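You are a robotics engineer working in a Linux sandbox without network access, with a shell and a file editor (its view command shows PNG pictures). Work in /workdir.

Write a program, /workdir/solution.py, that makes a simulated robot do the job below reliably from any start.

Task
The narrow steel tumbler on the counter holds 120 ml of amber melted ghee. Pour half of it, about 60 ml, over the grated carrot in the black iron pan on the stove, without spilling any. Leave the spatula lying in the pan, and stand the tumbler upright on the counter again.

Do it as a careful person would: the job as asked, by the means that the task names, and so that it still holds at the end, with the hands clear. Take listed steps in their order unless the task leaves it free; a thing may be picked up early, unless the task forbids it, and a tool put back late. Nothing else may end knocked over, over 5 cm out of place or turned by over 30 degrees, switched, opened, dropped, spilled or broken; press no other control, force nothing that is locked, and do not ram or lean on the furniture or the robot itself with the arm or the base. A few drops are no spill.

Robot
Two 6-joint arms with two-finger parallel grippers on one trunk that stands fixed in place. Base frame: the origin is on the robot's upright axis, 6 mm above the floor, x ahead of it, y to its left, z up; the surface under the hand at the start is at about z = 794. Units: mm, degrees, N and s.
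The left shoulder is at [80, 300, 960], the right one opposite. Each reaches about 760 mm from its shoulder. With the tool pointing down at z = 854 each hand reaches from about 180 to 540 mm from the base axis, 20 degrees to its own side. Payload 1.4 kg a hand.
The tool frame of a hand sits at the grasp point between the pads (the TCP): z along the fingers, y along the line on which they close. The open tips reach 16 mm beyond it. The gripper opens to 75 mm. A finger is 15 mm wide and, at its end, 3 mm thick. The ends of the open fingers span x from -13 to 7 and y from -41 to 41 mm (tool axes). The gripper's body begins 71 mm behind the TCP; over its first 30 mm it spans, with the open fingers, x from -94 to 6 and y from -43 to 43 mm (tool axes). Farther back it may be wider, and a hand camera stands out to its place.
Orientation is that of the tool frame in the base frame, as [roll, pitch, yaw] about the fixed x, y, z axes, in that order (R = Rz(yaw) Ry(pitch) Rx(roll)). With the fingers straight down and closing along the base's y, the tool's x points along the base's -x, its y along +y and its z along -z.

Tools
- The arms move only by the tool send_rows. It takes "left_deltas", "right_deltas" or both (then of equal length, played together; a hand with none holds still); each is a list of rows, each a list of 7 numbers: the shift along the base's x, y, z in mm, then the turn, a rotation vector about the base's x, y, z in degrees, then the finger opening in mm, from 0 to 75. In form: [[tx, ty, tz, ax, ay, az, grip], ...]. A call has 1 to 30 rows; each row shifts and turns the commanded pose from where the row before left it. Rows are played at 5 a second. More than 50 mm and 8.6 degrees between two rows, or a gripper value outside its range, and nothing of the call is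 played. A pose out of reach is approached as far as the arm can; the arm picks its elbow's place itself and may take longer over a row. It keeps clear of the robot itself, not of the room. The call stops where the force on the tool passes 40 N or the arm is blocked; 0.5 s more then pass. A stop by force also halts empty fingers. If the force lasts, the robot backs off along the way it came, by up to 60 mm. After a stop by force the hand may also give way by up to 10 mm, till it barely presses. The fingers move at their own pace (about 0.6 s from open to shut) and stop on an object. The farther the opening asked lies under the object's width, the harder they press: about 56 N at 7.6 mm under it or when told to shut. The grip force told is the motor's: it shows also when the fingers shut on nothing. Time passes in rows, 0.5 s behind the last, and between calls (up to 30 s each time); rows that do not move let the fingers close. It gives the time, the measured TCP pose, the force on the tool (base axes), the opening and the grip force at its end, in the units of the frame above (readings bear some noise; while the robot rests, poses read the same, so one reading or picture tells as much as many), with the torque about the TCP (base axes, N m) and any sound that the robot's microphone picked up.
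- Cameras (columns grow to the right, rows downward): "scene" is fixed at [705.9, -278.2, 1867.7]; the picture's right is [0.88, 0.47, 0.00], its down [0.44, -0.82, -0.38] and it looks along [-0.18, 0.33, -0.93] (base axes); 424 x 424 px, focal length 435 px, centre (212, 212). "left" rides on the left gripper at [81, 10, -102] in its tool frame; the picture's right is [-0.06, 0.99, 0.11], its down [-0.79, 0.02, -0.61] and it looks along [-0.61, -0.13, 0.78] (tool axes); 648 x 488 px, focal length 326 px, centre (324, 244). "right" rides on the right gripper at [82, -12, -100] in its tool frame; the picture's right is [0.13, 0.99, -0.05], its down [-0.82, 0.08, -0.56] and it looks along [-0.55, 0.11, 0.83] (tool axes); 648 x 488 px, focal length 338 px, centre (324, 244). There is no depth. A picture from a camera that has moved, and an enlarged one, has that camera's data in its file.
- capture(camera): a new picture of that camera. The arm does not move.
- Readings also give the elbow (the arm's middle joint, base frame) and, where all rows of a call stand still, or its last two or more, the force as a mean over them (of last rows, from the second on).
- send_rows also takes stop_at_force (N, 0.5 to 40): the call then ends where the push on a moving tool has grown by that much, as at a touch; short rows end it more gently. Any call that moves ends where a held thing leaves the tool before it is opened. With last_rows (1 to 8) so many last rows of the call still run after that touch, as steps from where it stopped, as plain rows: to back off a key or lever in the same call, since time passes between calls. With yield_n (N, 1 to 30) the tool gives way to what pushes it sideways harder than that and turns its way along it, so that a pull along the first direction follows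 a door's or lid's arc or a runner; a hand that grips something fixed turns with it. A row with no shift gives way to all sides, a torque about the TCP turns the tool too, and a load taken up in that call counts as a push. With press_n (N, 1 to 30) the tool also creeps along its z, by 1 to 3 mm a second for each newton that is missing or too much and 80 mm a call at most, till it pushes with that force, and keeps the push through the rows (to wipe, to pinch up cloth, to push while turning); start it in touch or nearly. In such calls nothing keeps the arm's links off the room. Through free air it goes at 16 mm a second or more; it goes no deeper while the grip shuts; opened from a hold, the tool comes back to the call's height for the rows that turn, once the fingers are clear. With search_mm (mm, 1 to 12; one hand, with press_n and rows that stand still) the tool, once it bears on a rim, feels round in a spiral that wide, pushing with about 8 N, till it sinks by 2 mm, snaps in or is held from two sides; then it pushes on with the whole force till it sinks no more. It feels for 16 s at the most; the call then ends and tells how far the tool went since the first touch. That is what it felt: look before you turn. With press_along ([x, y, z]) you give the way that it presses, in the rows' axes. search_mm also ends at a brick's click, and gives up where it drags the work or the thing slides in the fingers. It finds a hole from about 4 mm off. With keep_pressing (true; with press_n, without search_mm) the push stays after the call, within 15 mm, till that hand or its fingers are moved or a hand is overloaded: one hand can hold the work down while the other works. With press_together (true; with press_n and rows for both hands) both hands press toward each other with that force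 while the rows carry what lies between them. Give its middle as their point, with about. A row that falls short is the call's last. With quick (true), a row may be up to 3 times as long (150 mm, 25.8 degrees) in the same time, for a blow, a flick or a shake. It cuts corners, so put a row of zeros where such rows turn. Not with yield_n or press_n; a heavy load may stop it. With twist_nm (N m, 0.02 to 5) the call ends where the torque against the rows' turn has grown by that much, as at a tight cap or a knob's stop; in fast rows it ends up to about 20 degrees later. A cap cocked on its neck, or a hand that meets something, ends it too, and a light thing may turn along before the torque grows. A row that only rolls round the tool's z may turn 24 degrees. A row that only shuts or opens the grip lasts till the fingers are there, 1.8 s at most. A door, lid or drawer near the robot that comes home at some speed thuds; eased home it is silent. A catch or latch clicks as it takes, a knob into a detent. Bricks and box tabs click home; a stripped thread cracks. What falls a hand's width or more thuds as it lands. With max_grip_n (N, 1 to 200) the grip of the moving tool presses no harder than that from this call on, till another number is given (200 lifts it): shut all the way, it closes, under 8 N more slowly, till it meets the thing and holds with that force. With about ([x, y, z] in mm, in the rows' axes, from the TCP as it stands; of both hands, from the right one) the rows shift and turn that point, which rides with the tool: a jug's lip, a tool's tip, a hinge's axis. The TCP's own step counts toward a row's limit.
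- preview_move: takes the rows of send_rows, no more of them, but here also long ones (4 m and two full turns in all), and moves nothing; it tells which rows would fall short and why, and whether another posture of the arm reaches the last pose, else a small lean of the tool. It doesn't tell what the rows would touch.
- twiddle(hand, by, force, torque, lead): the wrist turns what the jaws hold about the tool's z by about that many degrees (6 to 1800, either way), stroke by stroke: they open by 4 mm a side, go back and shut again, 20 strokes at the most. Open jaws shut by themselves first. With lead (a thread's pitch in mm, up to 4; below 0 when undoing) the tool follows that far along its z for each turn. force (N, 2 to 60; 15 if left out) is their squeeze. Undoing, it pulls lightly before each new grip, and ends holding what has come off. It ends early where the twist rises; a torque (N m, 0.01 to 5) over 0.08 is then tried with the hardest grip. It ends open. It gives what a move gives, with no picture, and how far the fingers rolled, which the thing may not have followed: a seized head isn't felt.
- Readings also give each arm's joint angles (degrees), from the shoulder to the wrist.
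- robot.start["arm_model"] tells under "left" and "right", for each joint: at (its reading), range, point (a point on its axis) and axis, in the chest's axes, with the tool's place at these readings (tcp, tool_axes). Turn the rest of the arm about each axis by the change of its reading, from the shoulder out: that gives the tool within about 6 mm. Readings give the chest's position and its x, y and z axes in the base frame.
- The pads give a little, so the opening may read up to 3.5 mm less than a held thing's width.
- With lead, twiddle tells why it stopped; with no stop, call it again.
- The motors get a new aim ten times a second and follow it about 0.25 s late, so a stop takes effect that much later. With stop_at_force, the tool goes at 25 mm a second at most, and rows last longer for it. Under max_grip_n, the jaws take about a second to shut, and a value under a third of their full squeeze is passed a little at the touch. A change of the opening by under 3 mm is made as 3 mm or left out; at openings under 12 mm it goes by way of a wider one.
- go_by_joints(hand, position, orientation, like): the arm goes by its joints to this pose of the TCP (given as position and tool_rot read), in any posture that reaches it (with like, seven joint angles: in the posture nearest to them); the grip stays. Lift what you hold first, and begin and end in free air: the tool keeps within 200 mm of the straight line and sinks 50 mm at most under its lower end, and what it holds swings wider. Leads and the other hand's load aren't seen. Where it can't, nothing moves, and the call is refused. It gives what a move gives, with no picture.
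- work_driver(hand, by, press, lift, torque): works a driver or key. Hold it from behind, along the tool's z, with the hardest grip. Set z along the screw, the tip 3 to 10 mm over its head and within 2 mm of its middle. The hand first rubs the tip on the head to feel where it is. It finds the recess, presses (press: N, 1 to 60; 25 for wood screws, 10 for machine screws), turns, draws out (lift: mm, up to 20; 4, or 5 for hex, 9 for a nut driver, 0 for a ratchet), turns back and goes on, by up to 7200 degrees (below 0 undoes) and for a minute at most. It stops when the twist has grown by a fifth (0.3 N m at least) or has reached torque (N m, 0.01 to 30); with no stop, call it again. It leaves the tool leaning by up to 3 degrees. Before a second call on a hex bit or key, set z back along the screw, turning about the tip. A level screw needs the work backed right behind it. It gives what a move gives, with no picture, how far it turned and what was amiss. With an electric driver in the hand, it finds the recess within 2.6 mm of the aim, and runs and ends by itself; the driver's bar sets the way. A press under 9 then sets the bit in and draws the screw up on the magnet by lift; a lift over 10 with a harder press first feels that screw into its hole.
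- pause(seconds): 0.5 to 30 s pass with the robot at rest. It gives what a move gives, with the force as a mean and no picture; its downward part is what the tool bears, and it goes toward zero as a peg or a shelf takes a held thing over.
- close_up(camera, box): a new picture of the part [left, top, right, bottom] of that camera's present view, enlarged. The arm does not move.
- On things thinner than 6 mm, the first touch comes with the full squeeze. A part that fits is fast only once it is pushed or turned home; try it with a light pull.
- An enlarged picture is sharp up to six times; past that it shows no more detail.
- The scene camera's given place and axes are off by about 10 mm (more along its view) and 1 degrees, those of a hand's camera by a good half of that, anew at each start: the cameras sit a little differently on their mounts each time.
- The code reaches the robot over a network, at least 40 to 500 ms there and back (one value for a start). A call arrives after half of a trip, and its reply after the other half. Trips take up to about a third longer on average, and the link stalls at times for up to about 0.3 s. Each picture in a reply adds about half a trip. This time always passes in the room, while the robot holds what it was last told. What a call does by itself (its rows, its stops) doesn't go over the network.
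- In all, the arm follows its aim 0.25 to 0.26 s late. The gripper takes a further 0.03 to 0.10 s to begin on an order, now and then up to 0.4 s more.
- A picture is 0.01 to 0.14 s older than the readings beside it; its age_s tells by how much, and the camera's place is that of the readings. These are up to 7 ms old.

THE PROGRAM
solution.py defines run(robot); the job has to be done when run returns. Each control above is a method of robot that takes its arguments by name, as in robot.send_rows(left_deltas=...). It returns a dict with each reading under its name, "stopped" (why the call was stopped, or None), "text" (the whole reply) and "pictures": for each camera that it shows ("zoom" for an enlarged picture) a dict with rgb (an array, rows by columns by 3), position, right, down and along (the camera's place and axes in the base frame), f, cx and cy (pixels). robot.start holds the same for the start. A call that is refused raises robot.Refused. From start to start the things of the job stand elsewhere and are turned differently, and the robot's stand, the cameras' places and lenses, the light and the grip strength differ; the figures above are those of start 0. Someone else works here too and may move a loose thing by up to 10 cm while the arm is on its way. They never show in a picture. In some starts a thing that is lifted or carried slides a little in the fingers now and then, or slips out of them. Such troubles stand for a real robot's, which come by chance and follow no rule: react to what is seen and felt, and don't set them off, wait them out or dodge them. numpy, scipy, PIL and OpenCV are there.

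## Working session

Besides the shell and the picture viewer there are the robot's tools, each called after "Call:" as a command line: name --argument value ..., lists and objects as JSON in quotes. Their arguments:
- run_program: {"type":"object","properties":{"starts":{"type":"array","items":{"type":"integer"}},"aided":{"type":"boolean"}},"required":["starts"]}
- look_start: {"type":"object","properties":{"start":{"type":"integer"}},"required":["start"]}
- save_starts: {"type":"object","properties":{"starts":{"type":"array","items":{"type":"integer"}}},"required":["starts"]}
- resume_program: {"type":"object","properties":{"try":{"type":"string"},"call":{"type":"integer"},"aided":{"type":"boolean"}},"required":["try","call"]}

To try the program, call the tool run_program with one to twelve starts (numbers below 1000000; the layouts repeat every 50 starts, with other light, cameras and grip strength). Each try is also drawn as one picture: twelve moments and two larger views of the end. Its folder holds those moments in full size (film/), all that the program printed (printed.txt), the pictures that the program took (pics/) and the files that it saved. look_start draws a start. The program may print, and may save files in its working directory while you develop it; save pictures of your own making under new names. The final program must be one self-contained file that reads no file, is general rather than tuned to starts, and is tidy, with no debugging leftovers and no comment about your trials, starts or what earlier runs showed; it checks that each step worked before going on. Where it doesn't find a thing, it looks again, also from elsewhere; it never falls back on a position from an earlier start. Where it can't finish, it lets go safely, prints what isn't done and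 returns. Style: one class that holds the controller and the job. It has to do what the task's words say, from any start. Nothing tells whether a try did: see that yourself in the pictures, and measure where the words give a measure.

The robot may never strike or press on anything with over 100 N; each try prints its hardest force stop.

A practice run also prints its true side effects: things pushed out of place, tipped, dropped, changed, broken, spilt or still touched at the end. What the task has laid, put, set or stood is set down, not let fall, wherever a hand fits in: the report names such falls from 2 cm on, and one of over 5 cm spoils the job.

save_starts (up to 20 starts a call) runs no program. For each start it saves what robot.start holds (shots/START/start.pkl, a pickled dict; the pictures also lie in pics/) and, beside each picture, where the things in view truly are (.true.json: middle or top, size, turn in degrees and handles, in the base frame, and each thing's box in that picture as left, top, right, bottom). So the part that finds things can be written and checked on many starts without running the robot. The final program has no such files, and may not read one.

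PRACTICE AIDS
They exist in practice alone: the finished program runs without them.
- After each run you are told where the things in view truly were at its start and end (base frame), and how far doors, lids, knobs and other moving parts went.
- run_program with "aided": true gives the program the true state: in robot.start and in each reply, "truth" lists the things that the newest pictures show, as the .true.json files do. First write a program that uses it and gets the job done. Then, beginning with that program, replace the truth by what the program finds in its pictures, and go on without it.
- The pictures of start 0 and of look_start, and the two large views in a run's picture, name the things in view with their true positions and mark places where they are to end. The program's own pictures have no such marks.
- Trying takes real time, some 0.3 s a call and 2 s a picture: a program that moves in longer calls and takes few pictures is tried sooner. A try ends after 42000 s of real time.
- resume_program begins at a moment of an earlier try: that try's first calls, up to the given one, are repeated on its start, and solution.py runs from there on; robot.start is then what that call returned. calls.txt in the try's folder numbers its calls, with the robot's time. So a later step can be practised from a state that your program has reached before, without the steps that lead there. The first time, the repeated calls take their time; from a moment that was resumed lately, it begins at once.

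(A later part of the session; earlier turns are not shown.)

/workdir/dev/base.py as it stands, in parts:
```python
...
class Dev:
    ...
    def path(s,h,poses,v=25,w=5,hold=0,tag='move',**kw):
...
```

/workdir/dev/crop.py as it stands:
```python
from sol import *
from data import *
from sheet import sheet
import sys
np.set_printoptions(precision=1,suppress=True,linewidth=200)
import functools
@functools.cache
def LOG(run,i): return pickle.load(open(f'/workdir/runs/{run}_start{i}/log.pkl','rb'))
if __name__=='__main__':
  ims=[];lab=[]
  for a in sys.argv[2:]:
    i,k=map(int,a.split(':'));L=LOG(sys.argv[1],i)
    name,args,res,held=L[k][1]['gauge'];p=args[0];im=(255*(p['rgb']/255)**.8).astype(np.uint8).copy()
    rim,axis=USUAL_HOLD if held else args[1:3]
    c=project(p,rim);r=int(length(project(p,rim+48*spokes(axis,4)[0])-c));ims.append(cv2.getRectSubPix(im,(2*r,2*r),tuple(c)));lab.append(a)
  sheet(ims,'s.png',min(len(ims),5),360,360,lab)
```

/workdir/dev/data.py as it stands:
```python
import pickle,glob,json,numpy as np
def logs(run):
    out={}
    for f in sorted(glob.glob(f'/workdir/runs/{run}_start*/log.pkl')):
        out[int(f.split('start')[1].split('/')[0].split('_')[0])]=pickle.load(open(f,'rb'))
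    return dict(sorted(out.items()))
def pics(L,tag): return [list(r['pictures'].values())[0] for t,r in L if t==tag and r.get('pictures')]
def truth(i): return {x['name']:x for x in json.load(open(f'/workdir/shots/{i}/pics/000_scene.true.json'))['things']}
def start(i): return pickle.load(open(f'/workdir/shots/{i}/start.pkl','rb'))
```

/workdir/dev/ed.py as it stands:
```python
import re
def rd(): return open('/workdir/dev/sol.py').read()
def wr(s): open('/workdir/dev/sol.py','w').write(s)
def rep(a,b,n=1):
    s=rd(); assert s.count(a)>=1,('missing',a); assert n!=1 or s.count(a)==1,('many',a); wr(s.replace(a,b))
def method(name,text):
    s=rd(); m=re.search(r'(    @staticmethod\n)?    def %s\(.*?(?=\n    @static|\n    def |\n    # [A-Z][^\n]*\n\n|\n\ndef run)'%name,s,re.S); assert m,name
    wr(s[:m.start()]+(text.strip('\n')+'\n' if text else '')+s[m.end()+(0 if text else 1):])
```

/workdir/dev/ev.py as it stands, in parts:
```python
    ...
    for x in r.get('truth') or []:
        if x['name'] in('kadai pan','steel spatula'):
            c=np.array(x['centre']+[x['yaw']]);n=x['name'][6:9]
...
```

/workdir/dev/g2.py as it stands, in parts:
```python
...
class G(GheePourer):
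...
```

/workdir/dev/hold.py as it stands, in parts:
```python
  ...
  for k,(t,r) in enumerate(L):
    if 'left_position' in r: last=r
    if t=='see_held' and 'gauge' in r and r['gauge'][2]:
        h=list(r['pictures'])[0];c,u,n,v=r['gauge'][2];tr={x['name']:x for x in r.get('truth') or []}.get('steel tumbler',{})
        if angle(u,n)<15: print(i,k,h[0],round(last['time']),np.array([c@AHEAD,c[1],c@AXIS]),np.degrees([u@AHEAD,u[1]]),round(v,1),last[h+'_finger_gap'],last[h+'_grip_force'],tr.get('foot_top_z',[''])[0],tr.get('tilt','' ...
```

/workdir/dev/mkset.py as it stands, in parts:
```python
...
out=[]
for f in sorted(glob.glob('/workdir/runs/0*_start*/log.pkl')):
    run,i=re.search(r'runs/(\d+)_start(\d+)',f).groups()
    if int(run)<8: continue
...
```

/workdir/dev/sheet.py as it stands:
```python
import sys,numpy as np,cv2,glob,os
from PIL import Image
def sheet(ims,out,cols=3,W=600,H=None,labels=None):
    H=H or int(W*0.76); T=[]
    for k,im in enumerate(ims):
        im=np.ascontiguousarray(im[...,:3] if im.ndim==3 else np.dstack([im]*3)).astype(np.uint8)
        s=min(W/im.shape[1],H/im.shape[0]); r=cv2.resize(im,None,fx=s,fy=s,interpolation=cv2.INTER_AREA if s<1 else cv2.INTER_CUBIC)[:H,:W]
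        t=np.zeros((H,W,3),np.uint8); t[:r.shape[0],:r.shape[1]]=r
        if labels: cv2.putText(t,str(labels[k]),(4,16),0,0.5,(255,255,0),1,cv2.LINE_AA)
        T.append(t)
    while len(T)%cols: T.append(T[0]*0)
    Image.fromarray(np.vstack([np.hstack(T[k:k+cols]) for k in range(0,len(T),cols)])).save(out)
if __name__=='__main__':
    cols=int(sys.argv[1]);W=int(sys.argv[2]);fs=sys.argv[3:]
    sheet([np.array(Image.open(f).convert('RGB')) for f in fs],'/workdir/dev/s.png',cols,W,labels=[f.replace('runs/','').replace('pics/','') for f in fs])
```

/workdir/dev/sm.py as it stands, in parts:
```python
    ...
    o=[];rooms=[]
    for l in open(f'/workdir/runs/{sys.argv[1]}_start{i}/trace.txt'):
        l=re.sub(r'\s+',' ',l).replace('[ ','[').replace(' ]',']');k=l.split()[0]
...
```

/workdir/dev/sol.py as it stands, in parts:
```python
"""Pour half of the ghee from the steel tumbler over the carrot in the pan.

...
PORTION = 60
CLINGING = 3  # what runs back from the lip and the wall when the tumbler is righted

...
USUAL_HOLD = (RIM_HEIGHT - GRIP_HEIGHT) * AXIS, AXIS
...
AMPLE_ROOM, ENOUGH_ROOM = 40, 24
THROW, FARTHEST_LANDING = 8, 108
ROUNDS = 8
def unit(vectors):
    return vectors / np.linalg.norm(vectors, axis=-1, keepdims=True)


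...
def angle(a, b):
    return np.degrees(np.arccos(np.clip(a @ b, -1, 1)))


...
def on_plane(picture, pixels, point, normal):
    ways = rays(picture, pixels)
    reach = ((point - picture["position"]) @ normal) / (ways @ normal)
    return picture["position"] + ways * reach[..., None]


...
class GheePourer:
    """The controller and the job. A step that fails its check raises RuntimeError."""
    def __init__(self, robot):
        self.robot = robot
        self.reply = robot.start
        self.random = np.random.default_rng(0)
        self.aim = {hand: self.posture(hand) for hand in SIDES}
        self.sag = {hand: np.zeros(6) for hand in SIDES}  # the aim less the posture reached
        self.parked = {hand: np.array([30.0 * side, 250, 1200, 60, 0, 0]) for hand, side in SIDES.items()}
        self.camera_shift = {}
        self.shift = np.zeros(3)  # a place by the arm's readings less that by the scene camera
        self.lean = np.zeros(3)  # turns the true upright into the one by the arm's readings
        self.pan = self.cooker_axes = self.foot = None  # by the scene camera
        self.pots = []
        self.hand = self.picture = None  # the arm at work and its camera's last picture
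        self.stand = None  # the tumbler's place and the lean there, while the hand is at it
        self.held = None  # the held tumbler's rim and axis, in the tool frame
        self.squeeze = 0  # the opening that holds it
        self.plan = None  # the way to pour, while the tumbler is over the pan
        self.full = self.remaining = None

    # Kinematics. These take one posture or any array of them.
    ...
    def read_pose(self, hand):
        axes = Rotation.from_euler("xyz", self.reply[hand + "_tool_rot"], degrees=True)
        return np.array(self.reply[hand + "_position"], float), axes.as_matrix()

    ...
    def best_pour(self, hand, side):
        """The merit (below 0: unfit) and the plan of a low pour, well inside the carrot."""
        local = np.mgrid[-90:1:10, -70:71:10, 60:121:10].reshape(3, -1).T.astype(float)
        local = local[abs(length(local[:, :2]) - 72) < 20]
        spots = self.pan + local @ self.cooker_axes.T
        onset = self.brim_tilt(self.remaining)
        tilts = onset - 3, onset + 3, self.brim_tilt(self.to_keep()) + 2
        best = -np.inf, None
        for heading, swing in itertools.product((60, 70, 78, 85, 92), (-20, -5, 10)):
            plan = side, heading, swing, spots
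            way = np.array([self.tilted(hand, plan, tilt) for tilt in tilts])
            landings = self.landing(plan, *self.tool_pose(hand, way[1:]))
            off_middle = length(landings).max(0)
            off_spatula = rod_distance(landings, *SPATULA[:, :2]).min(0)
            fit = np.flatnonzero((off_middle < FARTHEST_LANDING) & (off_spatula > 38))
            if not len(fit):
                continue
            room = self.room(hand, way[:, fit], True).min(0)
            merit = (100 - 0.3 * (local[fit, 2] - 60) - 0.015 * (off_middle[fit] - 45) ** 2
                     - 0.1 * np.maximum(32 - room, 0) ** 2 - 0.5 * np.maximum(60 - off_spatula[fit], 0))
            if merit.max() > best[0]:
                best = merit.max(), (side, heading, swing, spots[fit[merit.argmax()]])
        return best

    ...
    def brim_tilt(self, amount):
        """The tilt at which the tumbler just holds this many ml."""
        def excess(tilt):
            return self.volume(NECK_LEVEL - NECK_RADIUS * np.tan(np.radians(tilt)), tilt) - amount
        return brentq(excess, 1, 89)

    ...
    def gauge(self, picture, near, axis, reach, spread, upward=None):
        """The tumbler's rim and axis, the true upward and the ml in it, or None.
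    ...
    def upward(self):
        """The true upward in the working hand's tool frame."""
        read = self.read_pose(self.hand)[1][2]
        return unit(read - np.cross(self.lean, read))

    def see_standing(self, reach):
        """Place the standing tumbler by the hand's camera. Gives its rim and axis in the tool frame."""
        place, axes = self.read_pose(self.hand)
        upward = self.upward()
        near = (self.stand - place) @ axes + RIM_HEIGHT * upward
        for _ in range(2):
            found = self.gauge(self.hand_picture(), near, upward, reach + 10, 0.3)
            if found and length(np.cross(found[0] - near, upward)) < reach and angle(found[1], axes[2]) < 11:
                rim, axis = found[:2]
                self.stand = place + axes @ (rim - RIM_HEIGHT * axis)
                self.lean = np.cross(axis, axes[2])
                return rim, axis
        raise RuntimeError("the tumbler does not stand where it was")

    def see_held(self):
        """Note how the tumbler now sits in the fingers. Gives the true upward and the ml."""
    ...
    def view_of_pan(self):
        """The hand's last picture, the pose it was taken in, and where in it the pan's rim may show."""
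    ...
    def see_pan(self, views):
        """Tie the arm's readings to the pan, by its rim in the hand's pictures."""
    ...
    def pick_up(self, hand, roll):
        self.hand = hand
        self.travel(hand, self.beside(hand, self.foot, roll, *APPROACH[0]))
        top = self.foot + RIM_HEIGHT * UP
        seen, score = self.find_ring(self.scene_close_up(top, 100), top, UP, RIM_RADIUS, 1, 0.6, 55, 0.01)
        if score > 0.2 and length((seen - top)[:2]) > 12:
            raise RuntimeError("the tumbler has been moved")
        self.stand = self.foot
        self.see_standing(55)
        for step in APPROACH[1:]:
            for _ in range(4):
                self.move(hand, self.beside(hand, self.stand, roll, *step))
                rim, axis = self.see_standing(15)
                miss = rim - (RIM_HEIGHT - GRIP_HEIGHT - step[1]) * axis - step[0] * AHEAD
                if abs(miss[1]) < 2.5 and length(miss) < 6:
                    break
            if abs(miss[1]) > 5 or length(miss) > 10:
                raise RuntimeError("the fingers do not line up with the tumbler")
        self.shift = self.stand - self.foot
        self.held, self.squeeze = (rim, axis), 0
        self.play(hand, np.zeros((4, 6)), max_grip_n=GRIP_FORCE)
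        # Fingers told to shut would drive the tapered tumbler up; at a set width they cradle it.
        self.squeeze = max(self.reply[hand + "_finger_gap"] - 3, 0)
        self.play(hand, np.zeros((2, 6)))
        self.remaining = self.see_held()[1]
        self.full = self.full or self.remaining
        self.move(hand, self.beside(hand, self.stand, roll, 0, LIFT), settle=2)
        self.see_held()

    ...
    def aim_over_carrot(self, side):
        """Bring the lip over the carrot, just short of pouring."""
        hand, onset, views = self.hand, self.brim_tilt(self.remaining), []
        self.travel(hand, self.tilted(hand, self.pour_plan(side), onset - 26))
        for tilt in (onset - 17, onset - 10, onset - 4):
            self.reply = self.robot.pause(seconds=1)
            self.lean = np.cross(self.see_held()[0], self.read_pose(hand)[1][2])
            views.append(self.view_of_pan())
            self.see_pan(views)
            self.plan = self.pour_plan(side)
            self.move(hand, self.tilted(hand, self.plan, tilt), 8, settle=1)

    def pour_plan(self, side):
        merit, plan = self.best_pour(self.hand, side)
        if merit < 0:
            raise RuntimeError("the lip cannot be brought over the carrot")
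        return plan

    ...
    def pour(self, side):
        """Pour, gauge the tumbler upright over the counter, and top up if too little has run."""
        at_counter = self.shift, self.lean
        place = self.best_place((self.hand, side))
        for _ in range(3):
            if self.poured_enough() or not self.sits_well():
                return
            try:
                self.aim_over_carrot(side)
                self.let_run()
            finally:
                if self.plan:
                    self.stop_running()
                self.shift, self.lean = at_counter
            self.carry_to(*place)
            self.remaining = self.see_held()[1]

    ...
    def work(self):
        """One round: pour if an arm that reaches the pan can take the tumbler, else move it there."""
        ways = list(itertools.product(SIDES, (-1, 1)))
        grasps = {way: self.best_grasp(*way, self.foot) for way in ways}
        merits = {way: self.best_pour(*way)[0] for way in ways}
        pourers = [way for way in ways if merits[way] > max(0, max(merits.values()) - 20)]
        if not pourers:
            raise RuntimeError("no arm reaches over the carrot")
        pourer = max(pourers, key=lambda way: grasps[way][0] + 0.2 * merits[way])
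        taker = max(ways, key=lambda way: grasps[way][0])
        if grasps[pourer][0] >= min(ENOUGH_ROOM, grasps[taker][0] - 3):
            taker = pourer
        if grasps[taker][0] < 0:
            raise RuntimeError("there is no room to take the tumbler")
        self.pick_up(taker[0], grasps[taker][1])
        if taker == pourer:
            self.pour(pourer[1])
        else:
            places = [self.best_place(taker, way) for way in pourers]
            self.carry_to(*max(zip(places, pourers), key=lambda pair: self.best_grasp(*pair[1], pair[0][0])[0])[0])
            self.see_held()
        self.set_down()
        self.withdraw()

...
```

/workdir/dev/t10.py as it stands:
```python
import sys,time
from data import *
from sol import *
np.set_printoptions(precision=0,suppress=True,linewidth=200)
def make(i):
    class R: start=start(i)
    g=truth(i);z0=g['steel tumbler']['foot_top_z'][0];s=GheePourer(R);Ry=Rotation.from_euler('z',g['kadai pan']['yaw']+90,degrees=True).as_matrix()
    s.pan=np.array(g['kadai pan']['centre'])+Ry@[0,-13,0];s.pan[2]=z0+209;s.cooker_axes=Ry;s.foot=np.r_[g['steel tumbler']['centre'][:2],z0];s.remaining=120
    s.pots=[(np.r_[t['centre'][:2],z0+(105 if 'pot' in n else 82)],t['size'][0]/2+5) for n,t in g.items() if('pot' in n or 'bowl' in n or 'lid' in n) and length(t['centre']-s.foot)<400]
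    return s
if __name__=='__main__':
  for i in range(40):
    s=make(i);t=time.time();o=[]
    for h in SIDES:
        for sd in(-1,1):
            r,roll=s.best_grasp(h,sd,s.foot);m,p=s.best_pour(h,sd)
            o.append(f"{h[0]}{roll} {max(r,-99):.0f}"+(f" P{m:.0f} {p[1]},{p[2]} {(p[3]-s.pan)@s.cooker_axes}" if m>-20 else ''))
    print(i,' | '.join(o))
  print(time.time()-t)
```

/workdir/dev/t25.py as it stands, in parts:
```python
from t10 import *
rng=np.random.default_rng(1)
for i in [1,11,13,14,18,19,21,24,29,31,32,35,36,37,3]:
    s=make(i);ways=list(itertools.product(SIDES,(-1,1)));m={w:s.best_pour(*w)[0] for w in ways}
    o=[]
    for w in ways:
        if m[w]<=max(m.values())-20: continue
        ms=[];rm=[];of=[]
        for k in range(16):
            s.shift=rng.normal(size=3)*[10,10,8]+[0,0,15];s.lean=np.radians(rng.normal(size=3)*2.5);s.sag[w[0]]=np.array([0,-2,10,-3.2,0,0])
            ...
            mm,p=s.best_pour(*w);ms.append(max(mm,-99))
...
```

```bash
cd /workdir/dev; cat > t27.py <<'E'
# staging sequences from new-format logs -> pan tie error under lean variants
from crop import *
import glob,re
def seqs(runs):
    for f in sorted(glob.glob('/workdir/runs/0*_start*/log.pkl')):
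        run,i=re.search(r'runs/(\d+)_start(\d+)',f).groups()
        if int(run) not in runs: continue
        L=pickle.load(open(f,'rb'))
        class R: start=L[0][1]
        s=GheePourer(R);ks=[int(l.split()[0]) for l in open(f.replace('log.pkl','trace.txt')) if 'see_pan' in l];cur=[];lean0=None
        for k,(t,r) in enumerate(L):
            if 'left_position' in r and not (r.get('args') or {}).get('camera'): s.reply=r
            if t=='see_standing' and r['gauge'][2]:
                if cur: yield f'{run}:{i}:{cur[0][0]}',lean0,cur
                cur=[];lean0=np.cross(r['gauge'][2][1],s.read_pose(r['args']['camera'])[1][2])
            if k in ks: cur.append((k,r['gauge'],s.read_pose(r['args']['camera']),{x['name']:x for x in r['truth']}))
if __name__=='__main__':
  s=GheePourer.__new__(GheePourer);s.hand=0
  for lab,lean0,cur in seqs((10,11)):
    if len(cur)<3: continue
    T=cur[0][3]['kadai pan'];Ry=Rotation.from_euler('z',T['yaw']+90,degrees=True).as_matrix()
    s.pan=np.array(T['centre'])+Ry@[0,-13,0];s.pan[2]=truth(int(lab.split(':')[1]))['steel tumbler']['foot_top_z'][0]+209
    print(lab,np.degrees(lean0),*[np.degrees(np.cross(g[2][2],p[1][2])) for k,g,p,tr in cur])
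    for gains,common in (((1,1,1),0),((.3,.4,.5),1),((0,0,0),1)):
        s.lean=lean0.copy();o='';raw=[];s.shift=np.array([0,-10,10.])
        for (k,g,pose,tr),gain in zip(cur,gains):
            s.picture=g[1][0];place,axes=pose;s.read_pose=lambda h:pose;rim,axis,up,ml=g[2];s.held=rim,axis
            s.lean=s.lean+gain*np.cross(up,s.upward())
            v=s.view_of_pan();raw.append((v,axes))
            s.see_pan([(v[0],v[1],a@Rotation.from_rotvec(s.lean).as_matrix() if common else v[2],v[3]) for v,a in raw])
            o+=f" {(s.shift-(place+axes@(rim-48*axis)-tr['steel tumbler']['centre'])).round()} {s.pan_score:.0f} t{angle(s.upward(),axis)-tr['steel tumbler']['tilt']:.0f}"
        print('   ',o)
E
time python t27.py
```

```text
010:1:79 [2.7 0.6 2.7] [2.  0.1 1.9] [ 0.8  1.1 -0.3] [ 1.1  0.9 -0.1]
     [ 11.  -9. -15.] 36 t-1 [  9. -12. -14.] 25 t-4 [ 0. -9. -9.] 19 t-2
     [-1. -4. -2.] 39 t-0 [  8. -12. -11.] 28 t-2 [  5. -14. -10.] 19 t-1
     [ 1. -4. -0.] 41 t0 [ 4. -7. -3.] 28 t-0 [ 2. -7. -4.] 23 t1
010:12:31 [-4.2 -0.9 -4.3] [-6.4 -0.5 -6.5] [-4.  -1.4 -4.7] [-1.5 -2.3 -3.9]
     [-23. -18.  39.] 34 t3 [-25. -18.  39.] 22 t0 [-25. -21.  39.] 15 t-2
     [-10. -16.  14.] 38 t1 [ -7. -15.  12.] 30 t1 [ -9. -13.   3.] 19 t-0
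     [-10. -13.   8.] 41 t0 [ -3. -11.   9.] 27 t0 [ -2. -14.   8.] 20 t0
010:3:73 [-3.8 -2.1 -3.9] [-2.4 -2.1 -0.4] [-2.  -2.8  1.2] [-7.4 -2.1 -2.7]
     [ 7.  8. 12.] 41 t3 [-7. 13. 19.] 23 t5 [-9. 12. 16.] 16 t-3
     [13. -5. -3.] 40 t0 [0. 5. 4.] 22 t3 [  5.  -8. -22.] 16 t-1
     [ 16. -11. -10.] 39 t-1 [  8. -13. -13.] 22 t0 [  7. -14. -17.] 16 t-2
010:35:31 [-1.2 -0.7 -1.2] [-3.  -1.  -2.1] [-4.3 -0.6 -3.7] [-4.1 -0.9 -2.5]
     [ -1.  -3. -10.] 27 t-1 [  8. -14. -11.] 20 t-3 [  3. -11. -11.] 14 t-3
     [ 3. -0. -2.] 29 t-0 [  2.  -2. -10.] 21 t-1 [ 4. -4. -9.] 14 t-2
     [ 3. -3.  4.] 29 t0 [2. 0. 4.] 26 t0 [2. 2. 3.] 20 t0
011:3:75 [-3.9 -2.3 -4. ] [-2.1 -3.   0.8] [-1.7 -2.2  0.6] [-7.3 -1.9 -3.5]
     [-1. 21. 20.] 39 t4 [-8. 16. 19.] 21 t5 [-12.  17.  15.] 14 t-4
     [11.  0. -3.] 39 t1 [-4.  7. 14.] 23 t3 [  7. -10. -24.] 16 t-1
     [ 18. -11. -15.] 39 t-1 [-2. -3.  4.] 21 t0 [-4. -4. -2.] 14 t-2
011:35:32 [-1.2 -0.7 -1.2] [-1.1 -1.2 -0.2] [-4.5 -1.1 -3.1] [-4.5 -1.5 -2.3]
     [6. 5. 3.] 30 t1 [-8. -2. 11.] 18 t-3 [ 12. -12. -17.] 11 t-2
     [7. 4. 2.] 30 t0 [ 5. -3. -6.] 25 t-1 [  1.  -0. -15.] 15 t-2
     [9. 2. 1.] 31 t0 [4. 0. 3.] 26 t1 [6. 1. 2.] 21 t1
real	0m21.654s
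user	0m19.353s
sys	0m3.297s
```

```bash
cd /workdir/dev; cat > mkset2.py <<'E'
# tilted/held pictures with the lean of the last standing view, from all logs
from crop import *
import glob,re
out=[];G=GheePourer.__new__(GheePourer)
for f in sorted(glob.glob('/workdir/runs/0*_start*/log.pkl')):
    run,i=re.search(r'runs/(\d+)_start(\d+)',f).groups()
    if int(run)<8: continue
    L=pickle.load(open(f,'rb'))
    class R: start=L[0][1]
    s=GheePourer(R);last=None;lean=None
    for k,(t,r) in enumerate(L):
        if 'left_position' in r and not (r.get('args') or {}).get('camera'): s.reply=r
        tr={x['name']:x for x in r.get('truth') or []}.get('steel tumbler')
        if 'gauge' in r and r['args']['camera']!='scene':
            name,args,res,h=r['gauge'];cam=r['args']['camera'];pose=s.read_pose(cam)
            if not h: last=args[0],pose
            elif tr:
                if last:
                    g=G.gauge(last[0],*USUAL_HOLD,20,.3);last=None
                    lean=np.cross(g[1],pose[1][2]) if g else None;held=USUAL_HOLD
                if lean is None: continue
                up=unit(pose[1][2]-np.cross(lean,pose[1][2]));g=G.gauge(args[0],*held,20,.45,up)
                out.append(dict(lab=f'{run}:{i}:{k}',pic=args[0],held=held,up=up,tilt=tr['tilt'],res=g,t=s.reply['time']))
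                if g: held=g[:2]
pickle.dump(out,open('set2.pkl','wb'))
E
time python mkset2.py; cat > t28.py <<'E'
from crop import *
D=pickle.load(open('set2.pkl','rb'));p=None
for d in D:
    r=d['lab'].rsplit(':',1)[0];g=d['res']
    if r!=p: print('\n'+r,end=' ')
    p=r
    if not g: print('none',end=' ')
    elif d['tilt']<12: print(f"H{g[3]:.0f}",end=' ')
    else: print(f"{d['tilt']}:{angle(g[1],g[2])-d['tilt']:+.0f}{angle(g[1],d['up'])-d['tilt']:+.0f}={g[3]:.0f}",end=' ')
E
python t28.py
```

```text
008:10 H118 H118 39:+1-0=121 42:-2-1=120 52:-2-0=119 56:-2-0=115 61:-3-1=105 64:-1-1=88 66:-1-1=75 67:-2-1=69 67:-1-0=64 67:-1-0=61 67:-1-0=59 H63 
008:3 H119 H119 H119 H117 H117 41:-3-2=121 H117 40:-3-2=120 H117 40:-3-1=120 H117 39:-2-1=119 H116 H117 H117 43:-3-2=121 H117 38:-3-1=120 H117 41:-3-2=119 H117 40:-2-1=119 H117 H117 H118 41:-3-2=120 45:-3-2=121 50:-3-3=120 54:-3-3=119 59:-3-4=111 63:-1-3=88 66:-1-3=73 67:-1-3=64 67:-1-3=59 H64 
009:1 H119 H120 H119 H119 H120 H120 H120 H120 H120 H120 H120 
009:12 H118 H118 36:-2-1=117 44:-2-0=116 49:-2-0=118 49:-2-0=117 49:-2-0=118 H116 H115 H116 40:-2-0=115 49:-2+0=114 49:-2+0=113 49:-2+0=114 56:-0+1=109 56:-0+1=108 56:-0+1=108 H88 H89 H88 42:-2+0=90 47:-3-0=91 52:-2-0=91 56:-2-0=88 61:-1-1=84 62:-1-0=80 65:-1-0=75 65:-1-0=70 65:-1-0=67 65:-1-0=65 65:-1-0=64 65:-1-0=64 65:-1-0=64 65:-1-0=64 66:-1+0=61 66:-1+0=60 66:-1-0=59 H64 
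009:16 H119 H119 37:-3+0=121 45:-3-1=121 50:-3-1=121 53:-3-1=121 58:-3-1=115 63:-1-0=92 66:-2-2=79 67:-2-1=68 67:-2-2=64 67:-1-2=60 H61 
009:3 H119 H119 H119 H117 H117 38:-3-2=120 41:-3-2=121 47:-3-2=119 51:-3-2=119 55:-2-2=118 60:-3-3=103 63:-1-2=83 65:-0-1=72 65:-0-1=67 65:-0-1=64 65:-1-1=63 66:-1-2=62 H66 H65 H65 
009:35 H119 H120 37:-4-0=120 43:-2+1=120 48:-3+0=119 53:-2+1=118 56:-2+0=115 61:-1+0=92 65:-2-1=77 65:-2-1=74 65:-2-1=71 19:-1-1=77 H76 H76 49:-3-0=78 58:-1-0=72 60:-1-0=71 64:-1-1=70 67:-2-1=60 67:-2-1=59 67:-1-1=57 67:-2-1=54 67:-2-1=53 68:-2-1=53 68:-2-1=52 68:-1-1=50 H57 
009:4 H119 H119 H119 H119 H119 38:-2-1=116 38:-2-1=117 38:-3-1=117 H118 H119 H119 39:-3-2=116 39:-3-2=116 39:-3-2=116 H118 H118 H119 H119 38:-2-1=116 49:-2-2=116 49:-2-2=116 49:-2-2=116 H96 H96 H96 45:-1-1=93 57:-2-3=84 57:-2-3=82 57:-2-3=85 H64 
010:1 H120 H120 25:+1-0=121 H119 H120 H120 23:-1-0=119 36:-4-1=120 45:-2+0=119 50:-3+0=118 54:-2+1=118 56:-2+2=114 61:-1+1=94 65:-1+2=73 67:-1+2=62 68:-1+2=55 H59 
010:12 H118 H118 23:+3-0=119 32:+0-0=115 42:-2-0=116 50:-1+0=113 54:-2-0=112 57:-15-3=109 64:-3+0=80 66:-5+0=64 68:-4+1=54 H61 
010:3 H119 H119 H119 H116 H116 27:+3-1=117 32:+5+0=118 39:-3-2=120 53:-3-3=120 58:-4-4=115 62:-2-3=96 65:-1-2=77 67:-2-3=68 69:-2-2=57 69:-1-2=50 H51 
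010:35 H119 H120 25:+1+0=122 36:-4+1=121 46:-3+0=120 51:-3+0=120 55:-3+0=116 59:-1+0=99 64:-2-0=79 67:-3-1=64 69:-2-1=55 H59 
011:3 H119 H119 H119 H117 H117 29:+4-1=118 31:+5+0=118 38:-4-2=120 53:-3-3=119 58:-3-4=112 62:-2-3=92 65:-1-2=75 67:-1-2=64 68:-2-3=58 69:-2-3=55 H56 
011:35 H119 H119 26:+1+0=124 33:-3+1=120 45:-2+1=119 51:-2+0=118 55:-3+0=116 60:-1-1=101 63:-1-0=84 67:-1+0=65 68:-2-0=58 69:-2-0=52 H57 
real	2m24.319s
user	2m21.886s
sys	0m1.539s
```

```bash
cd /workdir/dev; cat > t29.py <<'E'
from crop import *
from multiprocessing import Pool
D=[d for d in pickle.load(open('set2.pkl','rb')) if d['tilt']>54]
class G(GheePourer):
    def __init__(s,c,up): s.c=c;s.up=up
    def ghee_edge(s,p,rim,axis,upright):
        e=GheePourer.ghee_edge(p,rim,axis,upright)
        down=-unit(s.up-(s.up@axis)*axis)
        return e[unit(on_plane(p,e,rim,axis)-rim)@down<s.c]
def f(d):
    return [G(c,d['up']).gauge(d['pic'],*d['held'],20,.45,d['up']) for c in (2,.7,.4)]
p=None
for d,gs in zip(D,Pool(2).map(f,D)):
    r=d['lab'].rsplit(':',1)[0]
    if r!=p: print('\n'+r,end=' ')
    p=r
    print(f"{d['tilt']}:"+'/'.join(f"{angle(g[1],g[2])-d['tilt']:+.0f}={g[3]:.0f}" if g else 'none' for g in gs),end=' ')
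E
time OMP_NUM_THREADS=1 python t29.py
```

```text
008:10 56:-2=115/-2=115/-2=114 61:-3=105/-3=105/-3=105 64:-1=88/-1=88/-1=87 66:-1=75/-1=76/-1=75 67:-2=69/-1=70/-2=69 67:-1=64/-1=65/-1=63 67:-1=61/-1=62/-1=60 67:-1=59/-1=60/-1=58 
008:3 59:-3=111/-4=111/-3=106 63:-1=88/-1=88/-2=81 66:-1=73/-1=73/-3=65 67:-1=64/-2=63/-3=56 67:-1=59/-1=59/-3=51 
009:12 56:-0=109/-0=108/-0=108 56:-0=108/-0=108/-0=108 56:-0=108/-1=107/-1=107 56:-2=88/-2=88/-2=88 61:-1=84/-1=85/-1=84 62:-1=80/-1=80/-1=80 65:-1=75/-0=77/none 65:-1=70/-1=71/none 65:-1=67/-1=67/-1=67 65:-1=65/-1=66/-1=66 65:-1=64/+2=62/-0=65 65:-1=64/-1=65/none 65:-1=64/-1=63/none 65:-1=64/-1=65/-1=65 66:-1=61/+7=49/none 66:-1=60/-1=60/-1=60 66:-1=59/-1=59/-1=60 
009:16 58:-3=115/-4=113/-4=109 63:-1=92/-0=93/-3=82 66:-2=79/-2=79/-3=64 67:-2=68/-2=69/-2=55 67:-2=64/-2=64/-4=50 67:-1=60/-1=61/-3=47 
009:3 55:-2=118/-2=117/-2=117 60:-3=103/-3=103/-3=101 63:-1=83/-1=83/-2=77 65:-0=72/-0=72/-2=65 65:-0=67/-0=67/-2=60 65:-0=64/-0=65/-1=59 65:-1=63/-1=63/-2=58 66:-1=62/-1=62/-2=57 
009:35 56:-2=115/-2=115/-2=115 61:-1=92/-1=92/-1=93 65:-2=77/-2=77/-1=79 65:-2=74/-2=74/-1=76 65:-2=71/-2=72/-1=73 58:-1=72/-1=73/-1=73 60:-1=71/-1=72/-1=72 64:-1=70/-1=70/-1=70 67:-2=60/-1=61/-1=63 67:-2=59/-1=60/-1=61 67:-1=57/-1=57/-1=58 67:-2=54/-1=55/-1=55 67:-2=53/-1=54/-1=55 68:-2=53/-1=53/-1=54 68:-2=52/-1=52/-1=52 68:-1=50/-1=51/-1=51 
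009:4 57:-2=84/-2=85/-1=89 57:-2=82/-2=84/-2=88 57:-2=85/-2=87/-2=88 
010:1 56:-2=114/-2=114/-2=116 61:-1=94/-1=95/-1=97 65:-1=73/-1=73/-1=75 67:-1=62/-1=63/-1=64 68:-1=55/-1=55/-1=57 
010:12 57:-15=109/-2=108/-2=109 64:-3=80/-3=81/-2=83 66:-5=64/-4=65/-4=66 68:-4=54/-4=54/+1=53 
010:3 58:-4=115/-4=114/-4=112 62:-2=96/-2=97/-3=87 65:-1=77/-1=76/-2=69 67:-2=68/-1=64/-3=56 69:-2=57/-2=53/none 69:-1=50/-3=44/none 
010:35 55:-3=116/-3=117/-2=117 59:-1=99/-0=100/-0=102 64:-2=79/-2=80/-1=81 67:-3=64/-3=65/-2=66 69:-2=55/-2=56/-1=57 
011:3 58:-3=112/-4=112/-4=108 62:-2=92/-1=92/-2=87 65:-1=75/-1=75/-2=69 67:-1=64/-1=63/-3=56 68:-2=58/-2=55/-3=52 69:-2=55/-3=49/none 
011:35 55:-3=116/-2=116/-2=116 60:-1=101/-1=101/-1=102 63:-1=84/-1=84/-1=85 67:-1=65/-1=66/-1=67 68:-2=58/-2=58/-2=58 69:-2=52/-2=53/-2=53 
real	1m5.992s
user	2m9.467s
sys	0m0.295s
```

```bash
cd /workdir/dev; cp sol.py sol_v2.py; python - <<'E'
from ed import *
rep("""            self.lean = np.cross(self.see_held()[0], self.read_pose(hand)[1][2])
""","""            self.see_held()
""")
rep("at_counter = self.shift, self.lean","at_counter = self.shift")
rep("self.shift, self.lean = at_counter","self.shift = at_counter")
rep("CLINGING = 3 ","CLINGING = 1 ")
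rep("THROW, FARTHEST_LANDING = 8, 108","THROW, FARTHEST_LANDING = 8, 118")
rep("(off_spatula > 38))","(off_spatula > 30))")
rep("""            merit = (100 - 0.3 * (local[fit, 2] - 60) - 0.015 * (off_middle[fit] - 45) ** 2
                     - 0.1 * np.maximum(32 - room, 0) ** 2 - 0.5 * np.maximum(60 - off_spatula[fit], 0))
""","""            merit = (160 - 0.3 * (local[fit, 2] - 60) - 0.015 * (off_middle[fit] - 45) ** 2
                     - 0.1 * np.maximum(32 - room, 0) ** 2 - 100 * (room < 3)
                     - 0.03 * np.maximum(62 - off_spatula[fit], 0) ** 2)
""")
rep("""        if merit < 0:
            raise""","""        if merit < 0:
            self.fell_short.append((self.hand, side))
            raise""")
rep("""        self.full = self.remaining = None
""","""        self.fell_short = []  # the hands and sides with which the lip did not reach the carrot
        self.full = self.remaining = None
""")
rep("merits = {way: self.best_pour(*way)[0] for way in ways}","merits = {way: self.best_pour(*way)[0] - 25 * self.fell_short.count(way) for way in ways}")
E
sed -i 's/for i in \[1,11.*\]:/for i in [1,11,21,24,31,32,35,3]:/' t25.py; python t25.py; python - <<'E'
import sys; sys.path.insert(0,'/workdir/dev')
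from t10 import *
s=make(1);print([round(s.brim_tilt(a),1) for a in (140,130,120,110,100,70,60,50)])
E
cat sol.py wrap.py > ../solution.py
```

```text
1 r-1 116 [  9.  46.  94. 102.] | r1 117 [37. 61. 85. 98.]
11 l-1 115 [ 49.  54.  83. 111.] | l1 129 [ 63.  93. 103. 123.]
21 l-1 118 [ 66.  73.  99. 111.] | l1 120 [-99.  16.  99. 111.]
24 l-1 130 [ 71.  92. 104. 123.] | l1 116 [ 15.  65.  79. 107.]
31 l-1 115 [ 75.  85.  91. 113.] | l1 129 [ 80.  81.  94. 115.]
32 l-1 128 [ 72.  74.  92. 114.] | l1 117 [ 40.  68. 104. 123.]
35 r-1 123 [ 61.  81.  84. 107.] | r1 125 [ 36.  58.  77. 130.]
3 l-1 146 [112. 113. 127. 140.] | l1 144 [124. 126. 128. 138.]
[46.3, 49.3, 52.0, 54.5, 56.8, 63.2, 65.4, 67.7]
```

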